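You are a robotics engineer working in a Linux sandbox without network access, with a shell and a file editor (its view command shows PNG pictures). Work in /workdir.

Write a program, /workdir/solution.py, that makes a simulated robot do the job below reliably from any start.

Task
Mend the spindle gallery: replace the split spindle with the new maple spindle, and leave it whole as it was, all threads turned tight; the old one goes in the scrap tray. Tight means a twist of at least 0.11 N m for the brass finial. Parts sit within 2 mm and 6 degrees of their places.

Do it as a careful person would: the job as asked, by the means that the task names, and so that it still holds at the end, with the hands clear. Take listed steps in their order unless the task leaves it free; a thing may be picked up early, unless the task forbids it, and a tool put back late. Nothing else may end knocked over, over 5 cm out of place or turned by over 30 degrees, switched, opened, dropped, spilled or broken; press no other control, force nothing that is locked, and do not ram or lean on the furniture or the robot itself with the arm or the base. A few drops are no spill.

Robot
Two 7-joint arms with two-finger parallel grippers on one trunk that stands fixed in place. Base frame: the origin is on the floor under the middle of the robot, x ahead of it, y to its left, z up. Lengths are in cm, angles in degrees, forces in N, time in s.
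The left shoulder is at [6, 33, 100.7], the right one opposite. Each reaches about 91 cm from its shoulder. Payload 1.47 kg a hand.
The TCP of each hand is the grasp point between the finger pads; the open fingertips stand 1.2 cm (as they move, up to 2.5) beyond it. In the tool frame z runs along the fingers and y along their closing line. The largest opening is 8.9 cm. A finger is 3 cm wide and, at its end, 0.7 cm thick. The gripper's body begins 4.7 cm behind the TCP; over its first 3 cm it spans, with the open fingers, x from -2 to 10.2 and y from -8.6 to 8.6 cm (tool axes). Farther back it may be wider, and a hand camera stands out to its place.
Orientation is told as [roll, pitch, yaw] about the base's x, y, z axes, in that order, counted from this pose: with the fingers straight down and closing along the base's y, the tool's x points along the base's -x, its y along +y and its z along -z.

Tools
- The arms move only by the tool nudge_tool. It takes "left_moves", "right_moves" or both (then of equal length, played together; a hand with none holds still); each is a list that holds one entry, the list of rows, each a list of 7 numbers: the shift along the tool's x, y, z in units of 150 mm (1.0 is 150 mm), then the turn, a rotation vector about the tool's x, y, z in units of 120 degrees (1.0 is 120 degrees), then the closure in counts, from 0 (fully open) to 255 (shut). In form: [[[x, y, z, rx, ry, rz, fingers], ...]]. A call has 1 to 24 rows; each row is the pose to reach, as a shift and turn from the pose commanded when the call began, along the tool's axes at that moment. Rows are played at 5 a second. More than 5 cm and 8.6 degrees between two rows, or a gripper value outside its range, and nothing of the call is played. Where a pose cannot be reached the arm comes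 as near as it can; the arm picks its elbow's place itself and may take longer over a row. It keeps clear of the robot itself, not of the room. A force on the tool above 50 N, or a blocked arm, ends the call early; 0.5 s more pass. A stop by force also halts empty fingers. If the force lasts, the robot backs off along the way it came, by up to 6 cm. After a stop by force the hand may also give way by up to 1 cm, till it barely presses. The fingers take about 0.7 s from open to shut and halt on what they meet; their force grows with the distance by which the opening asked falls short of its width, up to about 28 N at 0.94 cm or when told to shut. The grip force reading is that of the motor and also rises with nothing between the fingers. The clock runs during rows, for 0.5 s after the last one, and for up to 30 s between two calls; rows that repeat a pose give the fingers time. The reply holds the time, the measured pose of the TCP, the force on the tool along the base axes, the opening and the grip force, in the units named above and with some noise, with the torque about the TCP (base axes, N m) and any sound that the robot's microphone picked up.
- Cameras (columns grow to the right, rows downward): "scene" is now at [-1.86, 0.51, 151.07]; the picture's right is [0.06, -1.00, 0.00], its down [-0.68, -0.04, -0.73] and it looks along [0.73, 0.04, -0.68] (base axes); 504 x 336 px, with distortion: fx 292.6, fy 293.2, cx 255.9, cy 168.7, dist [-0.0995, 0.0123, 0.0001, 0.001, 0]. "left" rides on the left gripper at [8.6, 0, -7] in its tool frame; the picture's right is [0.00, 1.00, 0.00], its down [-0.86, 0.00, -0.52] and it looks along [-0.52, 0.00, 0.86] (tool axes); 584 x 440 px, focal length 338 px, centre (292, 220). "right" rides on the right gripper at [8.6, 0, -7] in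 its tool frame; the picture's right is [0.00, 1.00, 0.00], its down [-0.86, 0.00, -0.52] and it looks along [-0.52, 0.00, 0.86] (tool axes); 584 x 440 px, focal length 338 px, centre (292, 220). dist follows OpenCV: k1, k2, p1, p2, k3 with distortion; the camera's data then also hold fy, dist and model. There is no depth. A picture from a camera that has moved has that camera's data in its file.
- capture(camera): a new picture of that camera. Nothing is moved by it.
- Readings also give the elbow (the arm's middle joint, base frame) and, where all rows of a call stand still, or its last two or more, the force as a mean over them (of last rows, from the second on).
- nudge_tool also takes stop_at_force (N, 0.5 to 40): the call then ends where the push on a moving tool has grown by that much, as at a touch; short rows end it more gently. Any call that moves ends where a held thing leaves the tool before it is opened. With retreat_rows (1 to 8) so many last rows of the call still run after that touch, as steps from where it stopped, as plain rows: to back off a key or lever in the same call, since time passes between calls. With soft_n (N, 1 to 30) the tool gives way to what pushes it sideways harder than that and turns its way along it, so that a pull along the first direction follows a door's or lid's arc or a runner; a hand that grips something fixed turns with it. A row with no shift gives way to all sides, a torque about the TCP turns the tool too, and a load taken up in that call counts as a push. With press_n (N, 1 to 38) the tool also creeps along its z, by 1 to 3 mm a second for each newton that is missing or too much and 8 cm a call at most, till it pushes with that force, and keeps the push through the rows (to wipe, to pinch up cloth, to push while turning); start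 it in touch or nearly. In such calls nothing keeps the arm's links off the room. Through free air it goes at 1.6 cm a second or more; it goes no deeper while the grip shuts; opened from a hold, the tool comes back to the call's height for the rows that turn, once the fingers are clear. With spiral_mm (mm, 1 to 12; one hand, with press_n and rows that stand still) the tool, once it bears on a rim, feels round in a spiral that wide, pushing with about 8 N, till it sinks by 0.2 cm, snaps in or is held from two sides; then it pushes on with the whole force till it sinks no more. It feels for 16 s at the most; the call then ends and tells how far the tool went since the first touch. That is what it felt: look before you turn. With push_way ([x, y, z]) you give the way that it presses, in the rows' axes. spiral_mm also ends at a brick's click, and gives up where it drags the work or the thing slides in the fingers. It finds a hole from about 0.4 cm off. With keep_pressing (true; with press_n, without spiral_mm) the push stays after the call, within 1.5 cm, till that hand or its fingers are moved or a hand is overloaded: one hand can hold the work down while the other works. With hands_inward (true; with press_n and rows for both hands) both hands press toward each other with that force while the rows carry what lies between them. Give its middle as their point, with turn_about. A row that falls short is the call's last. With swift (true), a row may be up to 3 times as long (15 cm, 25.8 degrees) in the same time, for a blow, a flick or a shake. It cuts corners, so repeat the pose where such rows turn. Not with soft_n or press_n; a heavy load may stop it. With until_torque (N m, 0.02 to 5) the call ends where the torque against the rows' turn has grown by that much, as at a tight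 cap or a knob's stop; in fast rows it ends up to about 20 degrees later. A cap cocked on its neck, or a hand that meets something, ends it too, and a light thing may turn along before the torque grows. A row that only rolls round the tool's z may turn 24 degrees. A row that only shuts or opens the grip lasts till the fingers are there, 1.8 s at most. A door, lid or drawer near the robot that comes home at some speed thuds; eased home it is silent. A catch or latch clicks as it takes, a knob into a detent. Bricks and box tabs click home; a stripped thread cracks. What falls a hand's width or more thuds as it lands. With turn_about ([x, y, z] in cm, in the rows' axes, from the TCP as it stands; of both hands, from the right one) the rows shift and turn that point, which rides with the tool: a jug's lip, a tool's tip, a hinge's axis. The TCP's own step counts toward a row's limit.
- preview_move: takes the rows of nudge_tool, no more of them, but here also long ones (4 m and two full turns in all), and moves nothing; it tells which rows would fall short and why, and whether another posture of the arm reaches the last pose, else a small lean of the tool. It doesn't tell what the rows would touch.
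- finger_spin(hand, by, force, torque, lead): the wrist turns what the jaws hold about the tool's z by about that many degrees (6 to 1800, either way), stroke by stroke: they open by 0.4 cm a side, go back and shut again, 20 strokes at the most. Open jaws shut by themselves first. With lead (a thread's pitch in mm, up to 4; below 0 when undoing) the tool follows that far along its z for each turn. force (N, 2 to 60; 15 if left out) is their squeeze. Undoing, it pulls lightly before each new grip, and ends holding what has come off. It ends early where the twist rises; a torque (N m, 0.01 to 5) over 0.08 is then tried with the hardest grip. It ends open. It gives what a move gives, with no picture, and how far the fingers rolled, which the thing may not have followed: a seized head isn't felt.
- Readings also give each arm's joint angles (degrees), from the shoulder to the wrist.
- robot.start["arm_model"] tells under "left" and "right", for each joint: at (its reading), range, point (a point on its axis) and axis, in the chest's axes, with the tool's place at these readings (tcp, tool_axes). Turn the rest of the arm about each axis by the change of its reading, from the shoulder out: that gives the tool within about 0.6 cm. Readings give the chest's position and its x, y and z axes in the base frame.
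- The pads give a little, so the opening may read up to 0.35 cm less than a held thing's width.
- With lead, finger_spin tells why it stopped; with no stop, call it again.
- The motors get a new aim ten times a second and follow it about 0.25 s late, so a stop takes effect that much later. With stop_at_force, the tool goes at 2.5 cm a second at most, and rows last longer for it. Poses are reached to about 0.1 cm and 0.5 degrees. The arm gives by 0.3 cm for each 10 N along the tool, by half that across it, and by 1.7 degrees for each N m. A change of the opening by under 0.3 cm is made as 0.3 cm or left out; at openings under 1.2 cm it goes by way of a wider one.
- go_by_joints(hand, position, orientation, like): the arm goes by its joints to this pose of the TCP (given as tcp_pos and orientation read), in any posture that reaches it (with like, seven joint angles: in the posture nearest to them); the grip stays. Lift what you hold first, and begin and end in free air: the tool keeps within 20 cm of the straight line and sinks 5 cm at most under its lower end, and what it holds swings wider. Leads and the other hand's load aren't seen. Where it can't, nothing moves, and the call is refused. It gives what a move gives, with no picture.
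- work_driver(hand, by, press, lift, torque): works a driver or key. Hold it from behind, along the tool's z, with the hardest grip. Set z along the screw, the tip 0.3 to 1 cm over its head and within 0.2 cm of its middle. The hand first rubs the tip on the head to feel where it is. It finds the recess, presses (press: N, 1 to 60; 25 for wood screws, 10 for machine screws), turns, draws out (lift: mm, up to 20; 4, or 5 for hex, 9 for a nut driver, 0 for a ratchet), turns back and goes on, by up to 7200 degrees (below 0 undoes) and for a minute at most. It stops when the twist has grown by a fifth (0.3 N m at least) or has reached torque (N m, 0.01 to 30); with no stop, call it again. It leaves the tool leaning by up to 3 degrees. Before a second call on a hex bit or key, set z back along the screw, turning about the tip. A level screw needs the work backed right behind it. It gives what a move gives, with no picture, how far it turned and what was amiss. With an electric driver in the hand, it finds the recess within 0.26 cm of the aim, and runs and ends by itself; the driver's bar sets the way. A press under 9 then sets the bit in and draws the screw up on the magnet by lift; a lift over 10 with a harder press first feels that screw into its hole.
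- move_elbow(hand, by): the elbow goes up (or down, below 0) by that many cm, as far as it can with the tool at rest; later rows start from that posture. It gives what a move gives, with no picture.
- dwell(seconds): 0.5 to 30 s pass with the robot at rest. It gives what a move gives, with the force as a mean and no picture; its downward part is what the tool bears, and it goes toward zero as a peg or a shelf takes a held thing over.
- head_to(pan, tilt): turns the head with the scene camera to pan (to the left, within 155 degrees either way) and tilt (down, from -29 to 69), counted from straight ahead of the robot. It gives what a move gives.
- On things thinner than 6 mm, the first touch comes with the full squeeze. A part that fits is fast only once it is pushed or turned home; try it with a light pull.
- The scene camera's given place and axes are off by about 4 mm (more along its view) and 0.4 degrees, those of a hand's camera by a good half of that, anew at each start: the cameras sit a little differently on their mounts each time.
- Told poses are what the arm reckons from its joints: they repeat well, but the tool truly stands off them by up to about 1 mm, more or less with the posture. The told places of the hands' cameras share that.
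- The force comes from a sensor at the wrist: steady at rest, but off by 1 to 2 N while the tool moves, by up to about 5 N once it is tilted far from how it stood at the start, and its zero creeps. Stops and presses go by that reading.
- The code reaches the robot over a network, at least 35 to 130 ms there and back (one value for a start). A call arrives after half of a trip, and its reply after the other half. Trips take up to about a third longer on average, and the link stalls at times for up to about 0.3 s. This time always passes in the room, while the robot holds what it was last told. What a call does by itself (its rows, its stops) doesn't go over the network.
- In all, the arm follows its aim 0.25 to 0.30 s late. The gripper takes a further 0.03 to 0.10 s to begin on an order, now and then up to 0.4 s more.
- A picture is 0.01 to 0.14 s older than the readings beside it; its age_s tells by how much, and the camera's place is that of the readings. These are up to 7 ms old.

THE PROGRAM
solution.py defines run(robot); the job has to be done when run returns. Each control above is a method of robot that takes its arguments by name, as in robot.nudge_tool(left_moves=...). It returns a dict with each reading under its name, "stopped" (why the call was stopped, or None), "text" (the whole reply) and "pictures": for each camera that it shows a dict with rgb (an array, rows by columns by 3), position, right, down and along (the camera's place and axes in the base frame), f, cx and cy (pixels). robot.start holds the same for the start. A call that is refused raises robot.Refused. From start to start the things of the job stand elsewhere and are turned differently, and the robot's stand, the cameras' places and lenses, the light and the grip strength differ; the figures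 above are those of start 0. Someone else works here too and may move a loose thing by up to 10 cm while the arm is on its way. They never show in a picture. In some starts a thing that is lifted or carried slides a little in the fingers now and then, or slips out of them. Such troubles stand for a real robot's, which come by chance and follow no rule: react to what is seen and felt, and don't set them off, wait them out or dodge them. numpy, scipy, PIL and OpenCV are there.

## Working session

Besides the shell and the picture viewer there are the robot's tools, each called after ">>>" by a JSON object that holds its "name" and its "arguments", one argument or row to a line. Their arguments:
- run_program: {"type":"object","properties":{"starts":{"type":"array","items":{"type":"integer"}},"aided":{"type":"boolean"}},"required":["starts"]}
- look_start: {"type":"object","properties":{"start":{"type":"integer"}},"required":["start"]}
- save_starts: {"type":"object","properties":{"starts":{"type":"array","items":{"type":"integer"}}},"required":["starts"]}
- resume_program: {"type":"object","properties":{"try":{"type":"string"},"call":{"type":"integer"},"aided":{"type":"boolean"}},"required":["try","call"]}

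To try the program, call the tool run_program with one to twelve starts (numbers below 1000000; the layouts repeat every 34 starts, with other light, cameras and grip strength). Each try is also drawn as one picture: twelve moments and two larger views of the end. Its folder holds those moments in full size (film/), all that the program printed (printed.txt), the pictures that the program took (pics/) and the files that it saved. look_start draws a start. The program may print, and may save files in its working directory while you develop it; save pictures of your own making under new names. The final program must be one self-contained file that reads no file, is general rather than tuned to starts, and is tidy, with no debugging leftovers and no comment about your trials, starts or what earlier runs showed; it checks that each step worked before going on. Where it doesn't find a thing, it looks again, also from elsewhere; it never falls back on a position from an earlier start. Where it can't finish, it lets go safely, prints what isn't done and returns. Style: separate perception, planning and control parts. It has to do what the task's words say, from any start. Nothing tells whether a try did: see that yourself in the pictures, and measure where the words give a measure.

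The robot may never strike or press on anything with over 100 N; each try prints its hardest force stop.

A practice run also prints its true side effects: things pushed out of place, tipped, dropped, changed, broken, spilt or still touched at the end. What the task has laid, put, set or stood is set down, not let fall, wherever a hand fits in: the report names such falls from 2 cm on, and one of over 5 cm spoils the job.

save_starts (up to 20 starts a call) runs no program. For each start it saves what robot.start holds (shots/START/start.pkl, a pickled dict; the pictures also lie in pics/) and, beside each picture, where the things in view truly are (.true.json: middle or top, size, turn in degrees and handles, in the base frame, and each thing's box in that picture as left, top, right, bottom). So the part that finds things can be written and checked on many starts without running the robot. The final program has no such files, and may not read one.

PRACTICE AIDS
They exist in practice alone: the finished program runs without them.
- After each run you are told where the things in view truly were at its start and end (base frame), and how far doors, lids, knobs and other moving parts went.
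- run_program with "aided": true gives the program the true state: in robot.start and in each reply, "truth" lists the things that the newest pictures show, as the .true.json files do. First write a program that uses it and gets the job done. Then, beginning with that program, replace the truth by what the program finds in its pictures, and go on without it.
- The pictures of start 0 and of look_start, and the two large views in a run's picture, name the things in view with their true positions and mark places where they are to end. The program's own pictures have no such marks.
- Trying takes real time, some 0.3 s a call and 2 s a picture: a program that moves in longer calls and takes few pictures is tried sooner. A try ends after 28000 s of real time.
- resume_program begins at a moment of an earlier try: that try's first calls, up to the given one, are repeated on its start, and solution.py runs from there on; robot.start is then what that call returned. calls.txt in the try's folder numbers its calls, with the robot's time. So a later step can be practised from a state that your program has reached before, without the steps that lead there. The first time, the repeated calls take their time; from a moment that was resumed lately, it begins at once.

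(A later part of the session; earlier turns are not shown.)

>>> {"name": "run_program", "arguments": {
  "starts": [336,337,338,339,340,341,342,343,344,345,346,347]
}}

```text
start 336: the program ran to its end; ended at 1078 s after 792 calls; force stops 0; side effects: none; picture: runs/060_start336/film.png
truly, at the start (base frame, cm): maple spindle middle [60.0, 14.5, 86.1], turned -90.0 degrees; new maple spindle middle [57.0, 29.5, 85.1], turned -90.0 degrees; maple spindle middle [60.0, 6.0, 86.1], turned -90.0 degrees; maple spindle middle [60.0, 1.7, 86.1], turned -90.0 degrees; maple spindle middle [60.0, -2.5, 86.1], turned -90.0 degrees; gallery rail middle [60.0, 6.0, 90.3], turned -90.0 degrees; brass finial middle [60.0, 18.8, 92.7], turned -90.0 degrees; brass finial middle [60.0, -6.8, 92.7], turned -90.0 degrees; split spindle middle [60.0, 10.2, 86.1], turned -90.0 degrees; scrap tray top [57.0, -18.5, 80.4], turned -90.0 degrees; scrap tray middle [57.0, -18.5, 81.2], turned -90.0 degrees; lid middle [75.5, -20.5, 99.3], turned -110.0 degrees; gallery base middle [60.0, 6.0, 86.3], turned -90.0 degrees
truly, at the end (base frame, cm): maple spindle middle [60.0, 14.5, 86.1], turned -90.0 degrees; new maple spindle middle [60.0, 10.3, 86.1], turned -91.0 degrees; maple spindle middle [60.0, 6.0, 86.1], turned -90.0 degrees; maple spindle middle [60.0, 1.8, 86.1], turned -90.0 degrees; maple spindle middle [60.0, -2.4, 86.1], turned -90.0 degrees; gallery rail middle [60.0, 6.0, 90.3], turned -91.0 degrees; brass finial middle [60.1, 18.8, 92.7], turned -118.0 degrees; brass finial middle [59.9, -6.8, 92.7], turned 106.0 degrees; split spindle middle [57.2, -18.7, 81.1], turned 90.0 degrees; scrap tray top [57.0, -18.5, 80.4], turned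 -90.0 degrees; scrap tray middle [57.0, -18.5, 81.2], turned -90.0 degrees; lid middle [75.5, -20.5, 99.3], turned -110.0 degrees
The gallery is mended, its finials are tight and the split spindle lies in the tray.

start 337: the program ran to its end; ended at 1073 s after 780 calls; force stops 0; side effects: none; picture: runs/060_start337/film.png
truly, at the start (base frame, cm): maple spindle middle [60.0, 9.5, 86.1], turned -90.0 degrees; new maple spindle middle [57.0, 24.5, 85.1], turned -90.0 degrees; maple spindle middle [60.0, 1.0, 86.1], turned -90.0 degrees; maple spindle middle [60.0, -3.3, 86.1], turned -90.0 degrees; maple spindle middle [60.0, -7.5, 86.1], turned -90.0 degrees; gallery rail middle [60.0, 1.0, 90.3], turned -90.0 degrees; brass finial middle [60.0, 13.8, 92.7], turned -90.0 degrees; brass finial middle [60.0, -11.8, 92.7], turned -90.0 degrees; split spindle middle [60.0, 5.2, 86.1], turned -90.0 degrees; scrap tray top [57.0, -23.5, 80.4], turned -90.0 degrees; scrap tray middle [57.0, -23.5, 81.2], turned -90.0 degrees; gallery base middle [60.0, 1.0, 86.3], turned -90.0 degrees; end rail middle [55.5, 83.5, 87.4], turned 90.0 degrees; end rail middle [61.3, 83.5, 87.4], turned -90.0 degrees
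truly, at the end (base frame, cm): maple spindle middle [60.0, 9.6, 86.1], turned -91.0 degrees; new maple spindle middle [60.0, 5.3, 86.1], turned -91.0 degrees; maple spindle middle [60.0, 1.1, 86.1], turned -90.0 degrees; maple spindle middle [60.0, -3.2, 86.1], turned -90.0 degrees; maple spindle middle [60.0, -7.4, 86.1], turned -89.0 degrees; gallery rail middle [60.1, 1.0, 90.3], turned -90.0 degrees; brass finial middle [60.0, 13.8, 92.7], turned -120.0 degrees; brass finial middle [59.9, -11.8, 92.7], turned -122.0 degrees; split spindle middle [57.2, -22.9, 81.1], turned 89.0 degrees; scrap tray top [57.0, -23.5, 80.4], turned -90.0 degrees; scrap tray middle [57.0, -23.5, 81.2], turned -90.0 degrees; lid middle [75.5, -25.5, 99.3], turned -110.0 degrees; honey dye bottle middle [75.5, -25.5, 89.9], turned -110.0 degrees
The gallery is mended, its finials are tight and the split spindle lies in the tray.

start 338: the program ran to its end; ended at 1159 s after 874 calls; force stops 0; side effects: none; picture: runs/060_start338/film.png
truly, at the start (base frame, cm): maple spindle middle [65.0, 14.5, 86.1], turned -90.0 degrees; new maple spindle middle [62.0, 29.5, 85.1], turned -90.0 degrees; maple spindle middle [65.0, 6.0, 86.1], turned -90.0 degrees; maple spindle middle [65.0, 1.7, 86.1], turned -90.0 degrees; maple spindle middle [65.0, -2.5, 86.1], turned -90.0 degrees; gallery rail middle [65.0, 6.0, 90.3], turned -90.0 degrees; brass finial middle [65.0, 18.8, 92.7], turned -90.0 degrees; brass finial middle [65.0, -6.8, 92.7], turned -90.0 degrees; split spindle middle [65.0, 10.2, 86.1], turned -90.0 degrees; scrap tray top [62.0, -18.5, 80.4], turned -90.0 degrees; scrap tray middle [62.0, -18.5, 81.2], turned -90.0 degrees; gallery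 base middle [65.0, 6.0, 86.3], turned -90.0 degrees
truly, at the end (base frame, cm): maple spindle middle [65.1, 14.6, 86.1], turned -90.0 degrees; new maple spindle middle [65.0, 10.3, 86.1], turned -90.0 degrees; maple spindle middle [65.0, 6.1, 86.1], turned -90.0 degrees; maple spindle middle [65.0, 1.8, 86.1], turned -91.0 degrees; maple spindle middle [64.9, -2.4, 86.1], turned -91.0 degrees; gallery rail middle [65.0, 6.1, 90.3], turned -90.0 degrees; brass finial middle [65.1, 18.9, 92.7], turned -118.0 degrees; brass finial middle [64.9, -6.7, 92.7], turned -118.0 degrees; split spindle middle [62.0, -18.6, 81.1], turned -91.0 degrees; scrap tray top [62.0, -18.5, 80.4], turned -90.0 degrees; scrap tray middle [62.0, -18.5, 81.2], turned -90.0 degrees
With the rail: stopped in row 1 (left hand): the held thing left the tool. Trying again.
The gallery is mended, its finials are tight and the split spindle lies in the tray.

start 339: the program ran to its end; ended at 1200 s after 809 calls; force stops 0; side effects: none; picture: runs/060_start339/film.png
truly, at the start (base frame, cm): maple spindle middle [65.0, 14.5, 86.1], turned -90.0 degrees; new maple spindle middle [62.0, 29.5, 85.1], turned -90.0 degrees; maple spindle middle [65.0, 6.0, 86.1], turned -90.0 degrees; maple spindle middle [65.0, 1.7, 86.1], turned -90.0 degrees; maple spindle middle [65.0, -2.5, 86.1], turned -90.0 degrees; gallery rail middle [65.0, 6.0, 90.3], turned -90.0 degrees; brass finial middle [65.0, 18.8, 92.7], turned -90.0 degrees; brass finial middle [65.0, -6.8, 92.7], turned -90.0 degrees; split spindle middle [65.0, 10.2, 86.1], turned -90.0 degrees; scrap tray top [62.0, -18.5, 80.4], turned -90.0 degrees
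truly, at the end (base frame, cm): maple spindle middle [65.1, 14.4, 86.1], turned -91.0 degrees; new maple spindle middle [65.1, 10.1, 86.1], turned -90.0 degrees; maple spindle middle [65.0, 5.9, 86.1], turned -90.0 degrees; maple spindle middle [65.0, 1.7, 86.1], turned -90.0 degrees; maple spindle middle [65.0, -2.6, 86.1], turned -90.0 degrees; gallery rail middle [65.1, 5.9, 90.3], turned -90.0 degrees; brass finial middle [65.1, 18.7, 92.7], turned -118.0 degrees; brass finial middle [64.9, -6.9, 92.7], turned -119.0 degrees; split spindle middle [62.2, -18.8, 81.1], turned 89.0 degrees; scrap tray top [62.0, -18.5, 80.4], turned -90.0 degrees; scrap tray middle [62.0, -18.5, 81.2], turned -90.0 degrees
With the rail: the rail is not where it was. Trying again.
The gallery is mended, its finials are tight and the split spindle lies in the tray.

start 340: the program ran to its end; ended at 1417 s after 928 calls; force stops 0; side effects: none; picture: runs/060_start340/film.png
truly, at the start (base frame, cm): maple spindle middle [70.0, 19.5, 86.1], turned -90.0 degrees; new maple spindle middle [67.0, 34.5, 85.1], turned -90.0 degrees; maple spindle middle [70.0, 11.0, 86.1], turned -90.0 degrees; maple spindle middle [70.0, 6.7, 86.1], turned -90.0 degrees; maple spindle middle [70.0, 2.5, 86.1], turned -90.0 degrees; gallery rail middle [70.0, 11.0, 90.3], turned -90.0 degrees; brass finial middle [70.0, 23.8, 92.7], turned -90.0 degrees; brass finial middle [70.0, -1.8, 92.7], turned -90.0 degrees; split spindle middle [70.0, 15.2, 86.1], turned -90.0 degrees; scrap tray top [67.0, -13.5, 80.4], turned -90.0 degrees; gallery base middle [70.0, 11.0, 86.3], turned -90.0 degrees
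truly, at the end (base frame, cm): maple spindle middle [70.0, 19.6, 86.1], turned -90.0 degrees; new maple spindle middle [70.0, 15.3, 86.1], turned -90.0 degrees; maple spindle middle [70.0, 11.1, 86.1], turned -90.0 degrees; maple spindle middle [69.9, 6.8, 86.1], turned -90.0 degrees; maple spindle middle [69.9, 2.6, 86.1], turned -90.0 degrees; gallery rail middle [69.9, 11.1, 90.3], turned -90.0 degrees; brass finial middle [70.1, 23.9, 92.7], turned -119.0 degrees; brass finial middle [69.9, -1.7, 92.7], turned -121.0 degrees; split spindle middle [67.1, -13.8, 81.1], turned 90.0 degrees; scrap tray top [67.0, -13.5, 80.4], turned -90.0 degrees
With the left finial: the left finial is not where it was. Trying again.
The gallery is mended, its finials are tight and the split spindle lies in the tray.

start 341: the program ran to its end; ended at 1102 s after 850 calls; force stops 0; side effects: none; picture: runs/060_start341/film.png
truly, at the start (base frame, cm): maple spindle middle [65.0, 4.5, 86.1], turned -90.0 degrees; new maple spindle middle [62.0, 19.5, 85.1], turned -90.0 degrees; maple spindle middle [65.0, -4.0, 86.1], turned -90.0 degrees; maple spindle middle [65.0, -8.3, 86.1], turned -90.0 degrees; maple spindle middle [65.0, -12.5, 86.1], turned -90.0 degrees; gallery rail middle [65.0, -4.0, 90.3], turned -90.0 degrees; brass finial middle [65.0, 8.8, 92.7], turned -90.0 degrees; brass finial middle [65.0, -16.8, 92.7], turned -90.0 degrees; split spindle middle [65.0, 0.2, 86.1], turned -90.0 degrees; scrap tray top [62.0, -28.5, 80.4], turned -90.0 degrees; gallery base middle [65.0, -4.0, 86.3], turned -90.0 degrees
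truly, at the end (base frame, cm): maple spindle middle [65.0, 4.5, 86.1], turned -91.0 degrees; new maple spindle middle [65.0, 0.3, 86.1], turned -90.0 degrees; maple spindle middle [65.0, -3.9, 86.1], turned -91.0 degrees; maple spindle middle [65.0, -8.2, 86.1], turned -91.0 degrees; maple spindle middle [64.9, -12.4, 86.1], turned -90.0 degrees; gallery rail middle [65.0, -3.9, 90.3], turned -90.0 degrees; brass finial middle [65.1, 8.8, 92.7], turned -120.0 degrees; brass finial middle [64.9, -16.8, 92.7], turned -122.0 degrees; split spindle middle [62.2, -28.4, 81.1], turned 89.0 degrees; scrap tray top [62.0, -28.5, 80.4], turned -90.0 degrees; scrap tray middle [62.0, -28.5, 81.2], turned -90.0 degrees; lid middle [80.5, -30.5, 99.3], turned -110.0 degrees; end rail middle [60.5, 78.5, 87.4], turned 90.0 degrees
The gallery is mended, its finials are tight and the split spindle lies in the tray.

start 342: the program ran to its end; ended at 1108 s after 797 calls; force stops 0; side effects: none; picture: runs/060_start342/film.png
truly, at the start (base frame, cm): maple spindle middle [55.0, 19.5, 86.1], turned -90.0 degrees; new maple spindle middle [52.0, 34.5, 85.1], turned -90.0 degrees; maple spindle middle [55.0, 11.0, 86.1], turned -90.0 degrees; maple spindle middle [55.0, 6.7, 86.1], turned -90.0 degrees; maple spindle middle [55.0, 2.5, 86.1], turned -90.0 degrees; gallery rail middle [55.0, 11.0, 90.3], turned -90.0 degrees; brass finial middle [55.0, 23.8, 92.7], turned -90.0 degrees; brass finial middle [55.0, -1.8, 92.7], turned -90.0 degrees; split spindle middle [55.0, 15.2, 86.1], turned -90.0 degrees; scrap tray top [52.0, -13.5, 80.4], turned -90.0 degrees; lid middle [70.5, -15.5, 99.3], turned -110.0 degrees; gallery base middle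 [55.0, 11.0, 86.3], turned -90.0 degrees; scrap tray middle [52.0, -13.5, 81.2], turned -90.0 degrees; sanding block middle [68.5, 21.0, 81.5], turned -82.0 degrees; honey dye bottle middle [70.5, -15.5, 89.9], turned -110.0 degrees
truly, at the end (base frame, cm): maple spindle middle [55.1, 19.4, 86.1], turned -90.0 degrees; new maple spindle middle [55.1, 15.2, 86.1], turned -89.0 degrees; maple spindle middle [55.1, 10.9, 86.1], turned -89.0 degrees; maple spindle middle [55.1, 6.7, 86.1], turned -89.0 degrees; maple spindle middle [55.1, 2.4, 86.1], turned -89.0 degrees; gallery rail middle [55.1, 10.9, 90.3], turned -90.0 degrees; brass finial middle [55.1, 23.7, 92.7], turned -119.0 degrees; brass finial middle [55.1, -1.9, 92.7], turned -122.0 degrees; split spindle middle [52.1, -14.1, 81.1], turned 91.0 degrees; scrap tray top [52.0, -13.5, 80.4], turned -90.0 degrees; lid middle [70.5, -15.5, 99.3], turned -110.0 degrees; scrap tray middle [52.0, -13.5, 81.2], turned -90.0 degrees; dyed maple slat middle [71.0, 65.5, 82.8], turned -90.0 degrees
With the right finial: the right finial is not where it was. Trying again.
The gallery is mended, its finials are tight and the split spindle lies in the tray.

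start 343: the program ran to its end; ended at 1087 s after 797 calls; force stops 0; side effects: none; picture: runs/060_start343/film.png
truly, at the start (base frame, cm): maple spindle middle [65.0, 9.5, 86.1], turned -90.0 degrees; new maple spindle middle [62.0, 24.5, 85.1], turned -90.0 degrees; maple spindle middle [65.0, 1.0, 86.1], turned -90.0 degrees; maple spindle middle [65.0, -3.3, 86.1], turned -90.0 degrees; maple spindle middle [65.0, -7.5, 86.1], turned -90.0 degrees; gallery rail middle [65.0, 1.0, 90.3], turned -90.0 degrees; brass finial middle [65.0, 13.8, 92.7], turned -90.0 degrees; brass finial middle [65.0, -11.8, 92.7], turned -90.0 degrees; split spindle middle [65.0, 5.2, 86.1], turned -90.0 degrees; scrap tray top [62.0, -23.5, 80.4], turned -90.0 degrees; gallery base middle [65.0, 1.0, 86.3], turned -90.0 degrees
truly, at the end (base frame, cm): maple spindle middle [65.1, 9.5, 86.1], turned -90.0 degrees; new maple spindle middle [65.1, 5.3, 86.1], turned -90.0 degrees; maple spindle middle [65.0, 1.0, 86.1], turned -91.0 degrees; maple spindle middle [65.0, -3.2, 86.1], turned -91.0 degrees; maple spindle middle [65.0, -7.5, 86.1], turned -91.0 degrees; gallery rail middle [65.1, 1.0, 90.3], turned -90.0 degrees; brass finial middle [65.1, 13.8, 92.7], turned -117.0 degrees; brass finial middle [65.0, -11.8, 92.7], turned -118.0 degrees; split spindle middle [62.2, -23.9, 81.1], turned 90.0 degrees; scrap tray top [62.0, -23.5, 80.4], turned -90.0 degrees; scrap tray middle [62.0, -23.5, 81.2], turned -90.0 degrees; lid middle [80.5, -25.5, 99.3], turned -110.0 degrees
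The gallery is mended, its finials are tight and the split spindle lies in the tray.

start 344: the program ran to its end; ended at 1348 s after 864 calls; force stops 0; side effects: none; picture: runs/060_start344/film.png
truly, at the start (base frame, cm): maple spindle middle [65.0, 19.5, 86.1], turned -90.0 degrees; new maple spindle middle [62.0, 34.5, 85.1], turned -90.0 degrees; maple spindle middle [65.0, 11.0, 86.1], turned -90.0 degrees; maple spindle middle [65.0, 6.8, 86.1], turned -90.0 degrees; maple spindle middle [65.0, 2.5, 86.1], turned -90.0 degrees; gallery rail middle [65.0, 11.0, 90.3], turned -90.0 degrees; brass finial middle [65.0, 23.8, 92.7], turned -90.0 degrees; brass finial middle [65.0, -1.8, 92.7], turned -90.0 degrees; split spindle middle [65.0, 15.3, 86.1], turned -90.0 degrees; scrap tray top [62.0, -13.5, 80.4], turned -90.0 degrees; scrap tray middle [62.0, -13.5, 81.2], turned -90.0 degrees; gallery base middle [65.0, 11.0, 86.3], turned -90.0 degrees
truly, at the end (base frame, cm): maple spindle middle [65.0, 19.5, 86.1], turned -89.0 degrees; new maple spindle middle [65.0, 15.3, 86.1], turned -90.0 degrees; maple spindle middle [65.0, 11.0, 86.1], turned -90.0 degrees; maple spindle middle [65.0, 6.8, 86.1], turned -90.0 degrees; maple spindle middle [65.0, 2.5, 86.1], turned -89.0 degrees; gallery rail middle [65.0, 11.0, 90.3], turned -90.0 degrees; brass finial middle [65.0, 23.8, 92.7], turned -118.0 degrees; brass finial middle [65.1, -1.8, 92.7], turned -2.0 degrees; split spindle middle [62.3, -13.6, 81.1], turned 90.0 degrees; scrap tray top [62.0, -13.5, 80.4], turned -90.0 degrees
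The gallery is mended, its finials are tight and the split spindle lies in the tray.

start 345: the program ran to its end; ended at 1340 s after 901 calls; force stops 0; side effects: none; picture: runs/060_start345/film.png
truly, at the start (base frame, cm): maple spindle middle [70.0, 24.5, 86.1], turned -90.0 degrees; new maple spindle middle [67.0, 39.5, 85.1], turned -90.0 degrees; maple spindle middle [70.0, 16.0, 86.1], turned -90.0 degrees; maple spindle middle [70.0, 11.8, 86.1], turned -90.0 degrees; maple spindle middle [70.0, 7.5, 86.1], turned -90.0 degrees; gallery rail middle [70.0, 16.0, 90.3], turned -90.0 degrees; brass finial middle [70.0, 28.8, 92.7], turned -90.0 degrees; brass finial middle [70.0, 3.2, 92.7], turned -90.0 degrees; split spindle middle [70.0, 20.3, 86.1], turned -90.0 degrees; scrap tray top [67.0, -8.5, 80.4], turned -90.0 degrees; scrap tray middle [67.0, -8.5, 81.2], turned -90.0 degrees
truly, at the end (base frame, cm): maple spindle middle [70.0, 24.5, 86.1], turned -89.0 degrees; new maple spindle middle [70.0, 20.3, 86.1], turned -89.0 degrees; maple spindle middle [69.9, 16.0, 86.1], turned -90.0 degrees; maple spindle middle [69.9, 11.8, 86.1], turned -90.0 degrees; maple spindle middle [69.9, 7.5, 86.1], turned -90.0 degrees; gallery rail middle [69.9, 16.0, 90.3], turned -90.0 degrees; brass finial middle [70.0, 28.8, 92.7], turned -105.0 degrees; brass finial middle [69.9, 3.2, 92.7], turned -33.0 degrees; split spindle middle [67.3, -8.5, 81.1], turned 91.0 degrees; scrap tray top [67.0, -8.5, 80.4], turned -90.0 degrees
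The gallery is mended, its finials are tight and the split spindle lies in the tray.

start 346: the program ran to its end; ended at 1126 s after 815 calls; force stops 0; side effects: none; picture: runs/060_start346/film.png
truly, at the start (base frame, cm): maple spindle middle [60.0, 14.5, 86.1], turned -90.0 degrees; new maple spindle middle [57.0, 29.5, 85.1], turned -90.0 degrees; maple spindle middle [60.0, 6.0, 86.1], turned -90.0 degrees; maple spindle middle [60.0, 1.7, 86.1], turned -90.0 degrees; maple spindle middle [60.0, -2.5, 86.1], turned -90.0 degrees; gallery rail middle [60.0, 6.0, 90.3], turned -90.0 degrees; brass finial middle [60.0, 18.8, 92.7], turned -90.0 degrees; brass finial middle [60.0, -6.8, 92.7], turned -90.0 degrees; split spindle middle [60.0, 10.2, 86.1], turned -90.0 degrees; scrap tray top [57.0, -18.5, 80.4], turned -90.0 degrees; gallery base middle [60.0, 6.0, 86.3], turned -90.0 degrees; scrap tray middle [57.0, -18.5, 81.2], turned -90.0 degrees; lid middle [75.5, -20.5, 99.3], turned -110.0 degrees; sanding block middle [73.5, 16.0, 81.5], turned -82.0 degrees
truly, at the end (base frame, cm): maple spindle middle [60.0, 14.5, 86.1], turned -90.0 degrees; new maple spindle middle [60.0, 10.3, 86.1], turned -102.0 degrees; maple spindle middle [60.0, 6.0, 86.1], turned -90.0 degrees; maple spindle middle [59.9, 1.8, 86.1], turned -90.0 degrees; maple spindle middle [59.9, -2.5, 86.1], turned -92.0 degrees; gallery rail middle [59.9, 6.0, 90.3], turned -90.0 degrees; brass finial middle [60.0, 18.8, 92.7], turned -120.0 degrees; brass finial middle [59.9, -6.8, 92.7], turned -121.0 degrees; split spindle middle [57.4, -18.6, 81.1], turned -90.0 degrees; scrap tray top [57.0, -18.5, 80.4], turned -90.0 degrees; scrap tray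 middle [57.0, -18.5, 81.2], turned -90.0 degrees; lid middle [75.5, -20.5, 99.3], turned -110.0 degrees
With the new spindle: it has turned in the fingers. Trying again.
With the left finial: the left finial is not where it was. Trying again.
The gallery is mended, its finials are tight and the split spindle lies in the tray.

start 347: the program ran to its end; ended at 1265 s after 928 calls; force stops 0; side effects: none; picture: runs/060_start347/film.png
truly, at the start (base frame, cm): maple spindle middle [60.0, 9.5, 86.1], turned -90.0 degrees; new maple spindle middle [57.0, 24.5, 85.1], turned -90.0 degrees; maple spindle middle [60.0, 1.0, 86.1], turned -90.0 degrees; maple spindle middle [60.0, -3.3, 86.1], turned -90.0 degrees; maple spindle middle [60.0, -7.5, 86.1], turned -90.0 degrees; gallery rail middle [60.0, 1.0, 90.3], turned -90.0 degrees; brass finial middle [60.0, 13.8, 92.7], turned -90.0 degrees; brass finial middle [60.0, -11.8, 92.7], turned -90.0 degrees; split spindle middle [60.0, 5.2, 86.1], turned -90.0 degrees; scrap tray top [57.0, -23.5, 80.4], turned -90.0 degrees; scrap tray middle [57.0, -23.5, 81.2], turned -90.0 degrees; lid middle [75.5, -25.5, 99.3], turned -110.0 degrees; gallery base middle [60.0, 1.0, 86.3], turned -90.0 degrees; honey dye bottle middle [75.5, -25.5, 89.9], turned -110.0 degrees; sanding block middle [73.5, 11.0, 81.5], turned -82.0 degrees
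truly, at the end (base frame, cm): maple spindle middle [60.1, 9.5, 86.1], turned -90.0 degrees; new maple spindle middle [60.0, 5.3, 86.1], turned -91.0 degrees; maple spindle middle [60.0, 1.0, 86.1], turned -90.0 degrees; maple spindle middle [60.0, -3.2, 86.1], turned -90.0 degrees; maple spindle middle [60.0, -7.5, 86.1], turned -90.0 degrees; gallery rail middle [60.0, 1.0, 90.3], turned -90.0 degrees; brass finial middle [60.1, 13.8, 92.7], turned -119.0 degrees; brass finial middle [60.0, -11.8, 92.7], turned 34.0 degrees; split spindle middle [57.7, -24.2, 81.1], turned -89.0 degrees; scrap tray top [57.0, -23.5, 80.4], turned -90.0 degrees; scrap tray middle [57.0, -23.5, 81.2], turned -90.0 degrees; lid middle [75.5, -25.5, 99.3], turned -110.0 degrees; honey dye bottle middle [75.5, -25.5, 89.9], turned -110.0 degrees; dyed maple slat middle [76.0, 55.5, 82.8], turned -90.0 degrees
With the right finial: stopped in row 8 (right hand): the held thing left the tool. Trying again.
The gallery is mended, its finials are tight and the split spindle lies in the tray.
```

View /workdir/runs/060_start346/film.png

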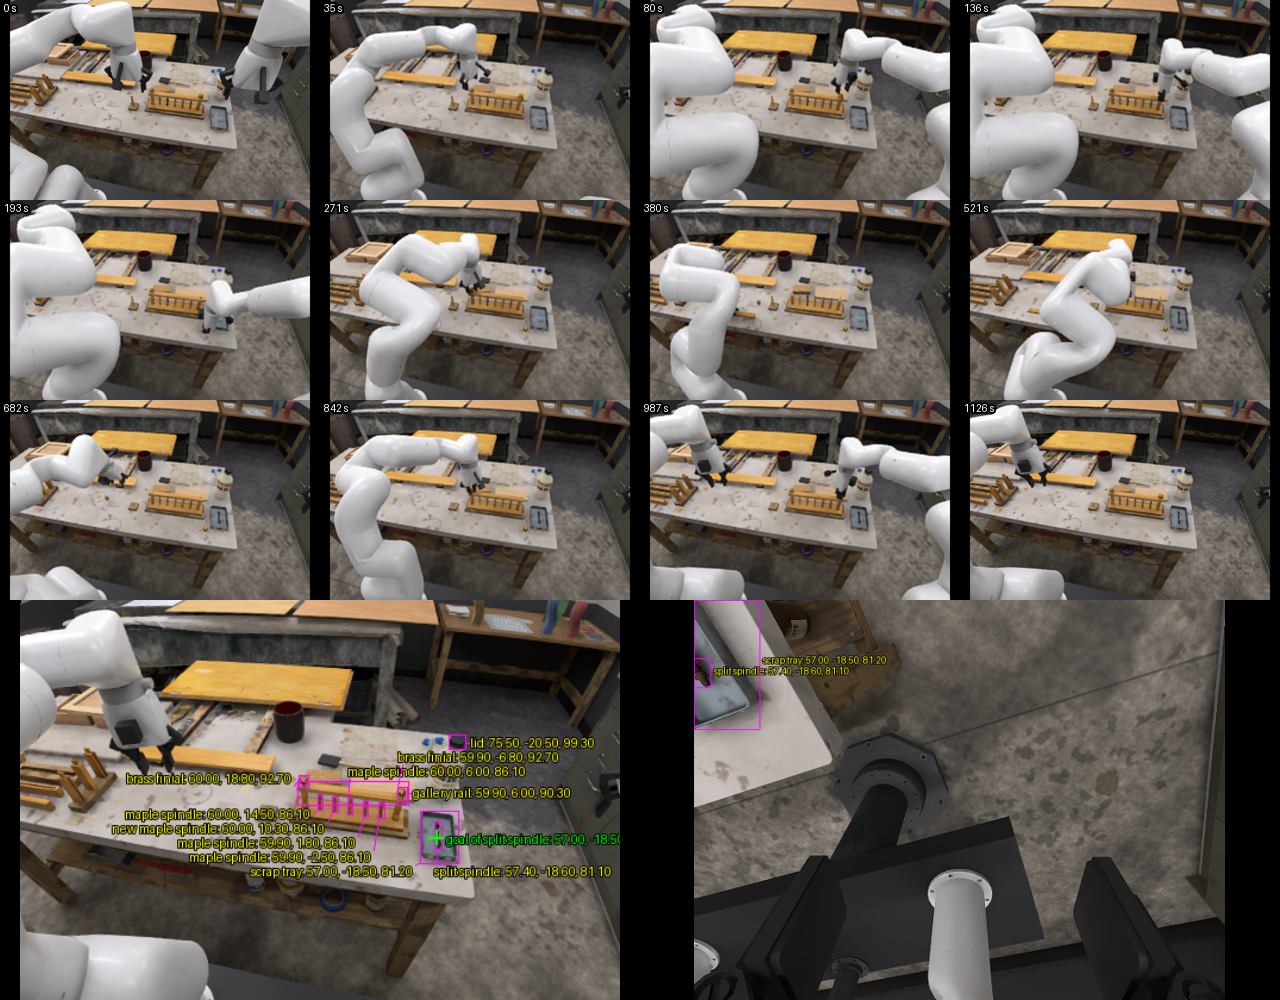

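```bash
cd /workdir; cmp solution.py runs/060_start346/solution.py && echo same; cp solution.py banked_060.py; rm -rf src_060; cp -r src src_060; grep -n "^import\|^from" solution.py; grep -n "#" solution.py | grep -v -- "-----" | cut -c1-150; cat runs/060_start3*/printed.txt | sort | uniq -c
```

```text
same
5:from functools import cached_property, lru_cache
6:from itertools import islice, product
7:from typing import NamedTuple
9:import cv2
10:import numpy as np
11:from scipy.spatial.transform import Rotation
27:# Geometry
183:# The shapes of the parts and of the hands
190:# The gallery's axes: x along it, y toward the robot, z up from the bench.
232:# Perception
485:    axis: int       # the index of its long axis
486:    sink: float     # how deep it goes into or over its seat
487:    pulls: tuple    # the stretches by which it comes off there, each with the force that it may take
488:    rests: tuple    # the axes with which it can lie or stand on the bench,
489:    slopes: tuple   # and the slopes at which it may lean on something
490:    lean: float     # the lean of the tool that it is best taken with
491:    neck: float     # how far over its middle it is taken when it stands,
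492:    depth: float    # and how far the fingers then reach below that
493:    spots: tuple    # how far from its middle it can be taken when it lies, the best first
764:    if kind is RAILS:       # its ends look alike, so it is taken to have turned as little as may be
798:# Planning
805:ROOMY, NARROW = 0.4, 0.1        # what the fingers keep from other things about a part
806:HEADROOM = 1.5          # under a load that is carried
807:DRAG = 4.0              # how far a part that is hemmed in is drawn along
808:END_GRIP = 12.0         # how far from its middle the rail is taken to be turned over
809:PORCH, PORCH_END = 12.0, -19.0      # how far in front of the gallery a load is brought round, and to where
1052:            if not self.sink:       # where the fingers would reach the bench first, the part has a little way to fall
1238:        for _, yaw in sorted(yaws_for(world, side, RAILS, body), reverse=True):     # the swing best goes inward
1253:# Control
1533:# The job
1537:TIGHT = 0.12            # the twist that a finial has to stand, a little over what is asked
1553:    # Finding things
1636:    # Moving parts
1790:            self.hand.line(self.hand.pose.raised(0.2))      # fingertips that bear on the tray would take it along
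1791:            self.let_go(grasp.opening, "lost")              # it may fall flat and roll
1801:            if part.kind is SPINDLES:       # it stands out better against the bench than against the gallery
1823:    # Turning finials
1895:    # Checks
     12 The gallery is mended, its finials are tight and the split spindle lies in the tray.
      2 With the left finial: the left finial is not where it was. Trying again.
      1 With the new spindle: it has turned in the fingers. Trying again.
      1 With the rail: stopped in row 1 (left hand): the held thing left the tool. Trying again.
      1 With the rail: the rail is not where it was. Trying again.
      1 With the right finial: stopped in row 8 (right hand): the held thing left the tool. Trying again.
      1 With the right finial: the right finial is not where it was. Trying again.
```

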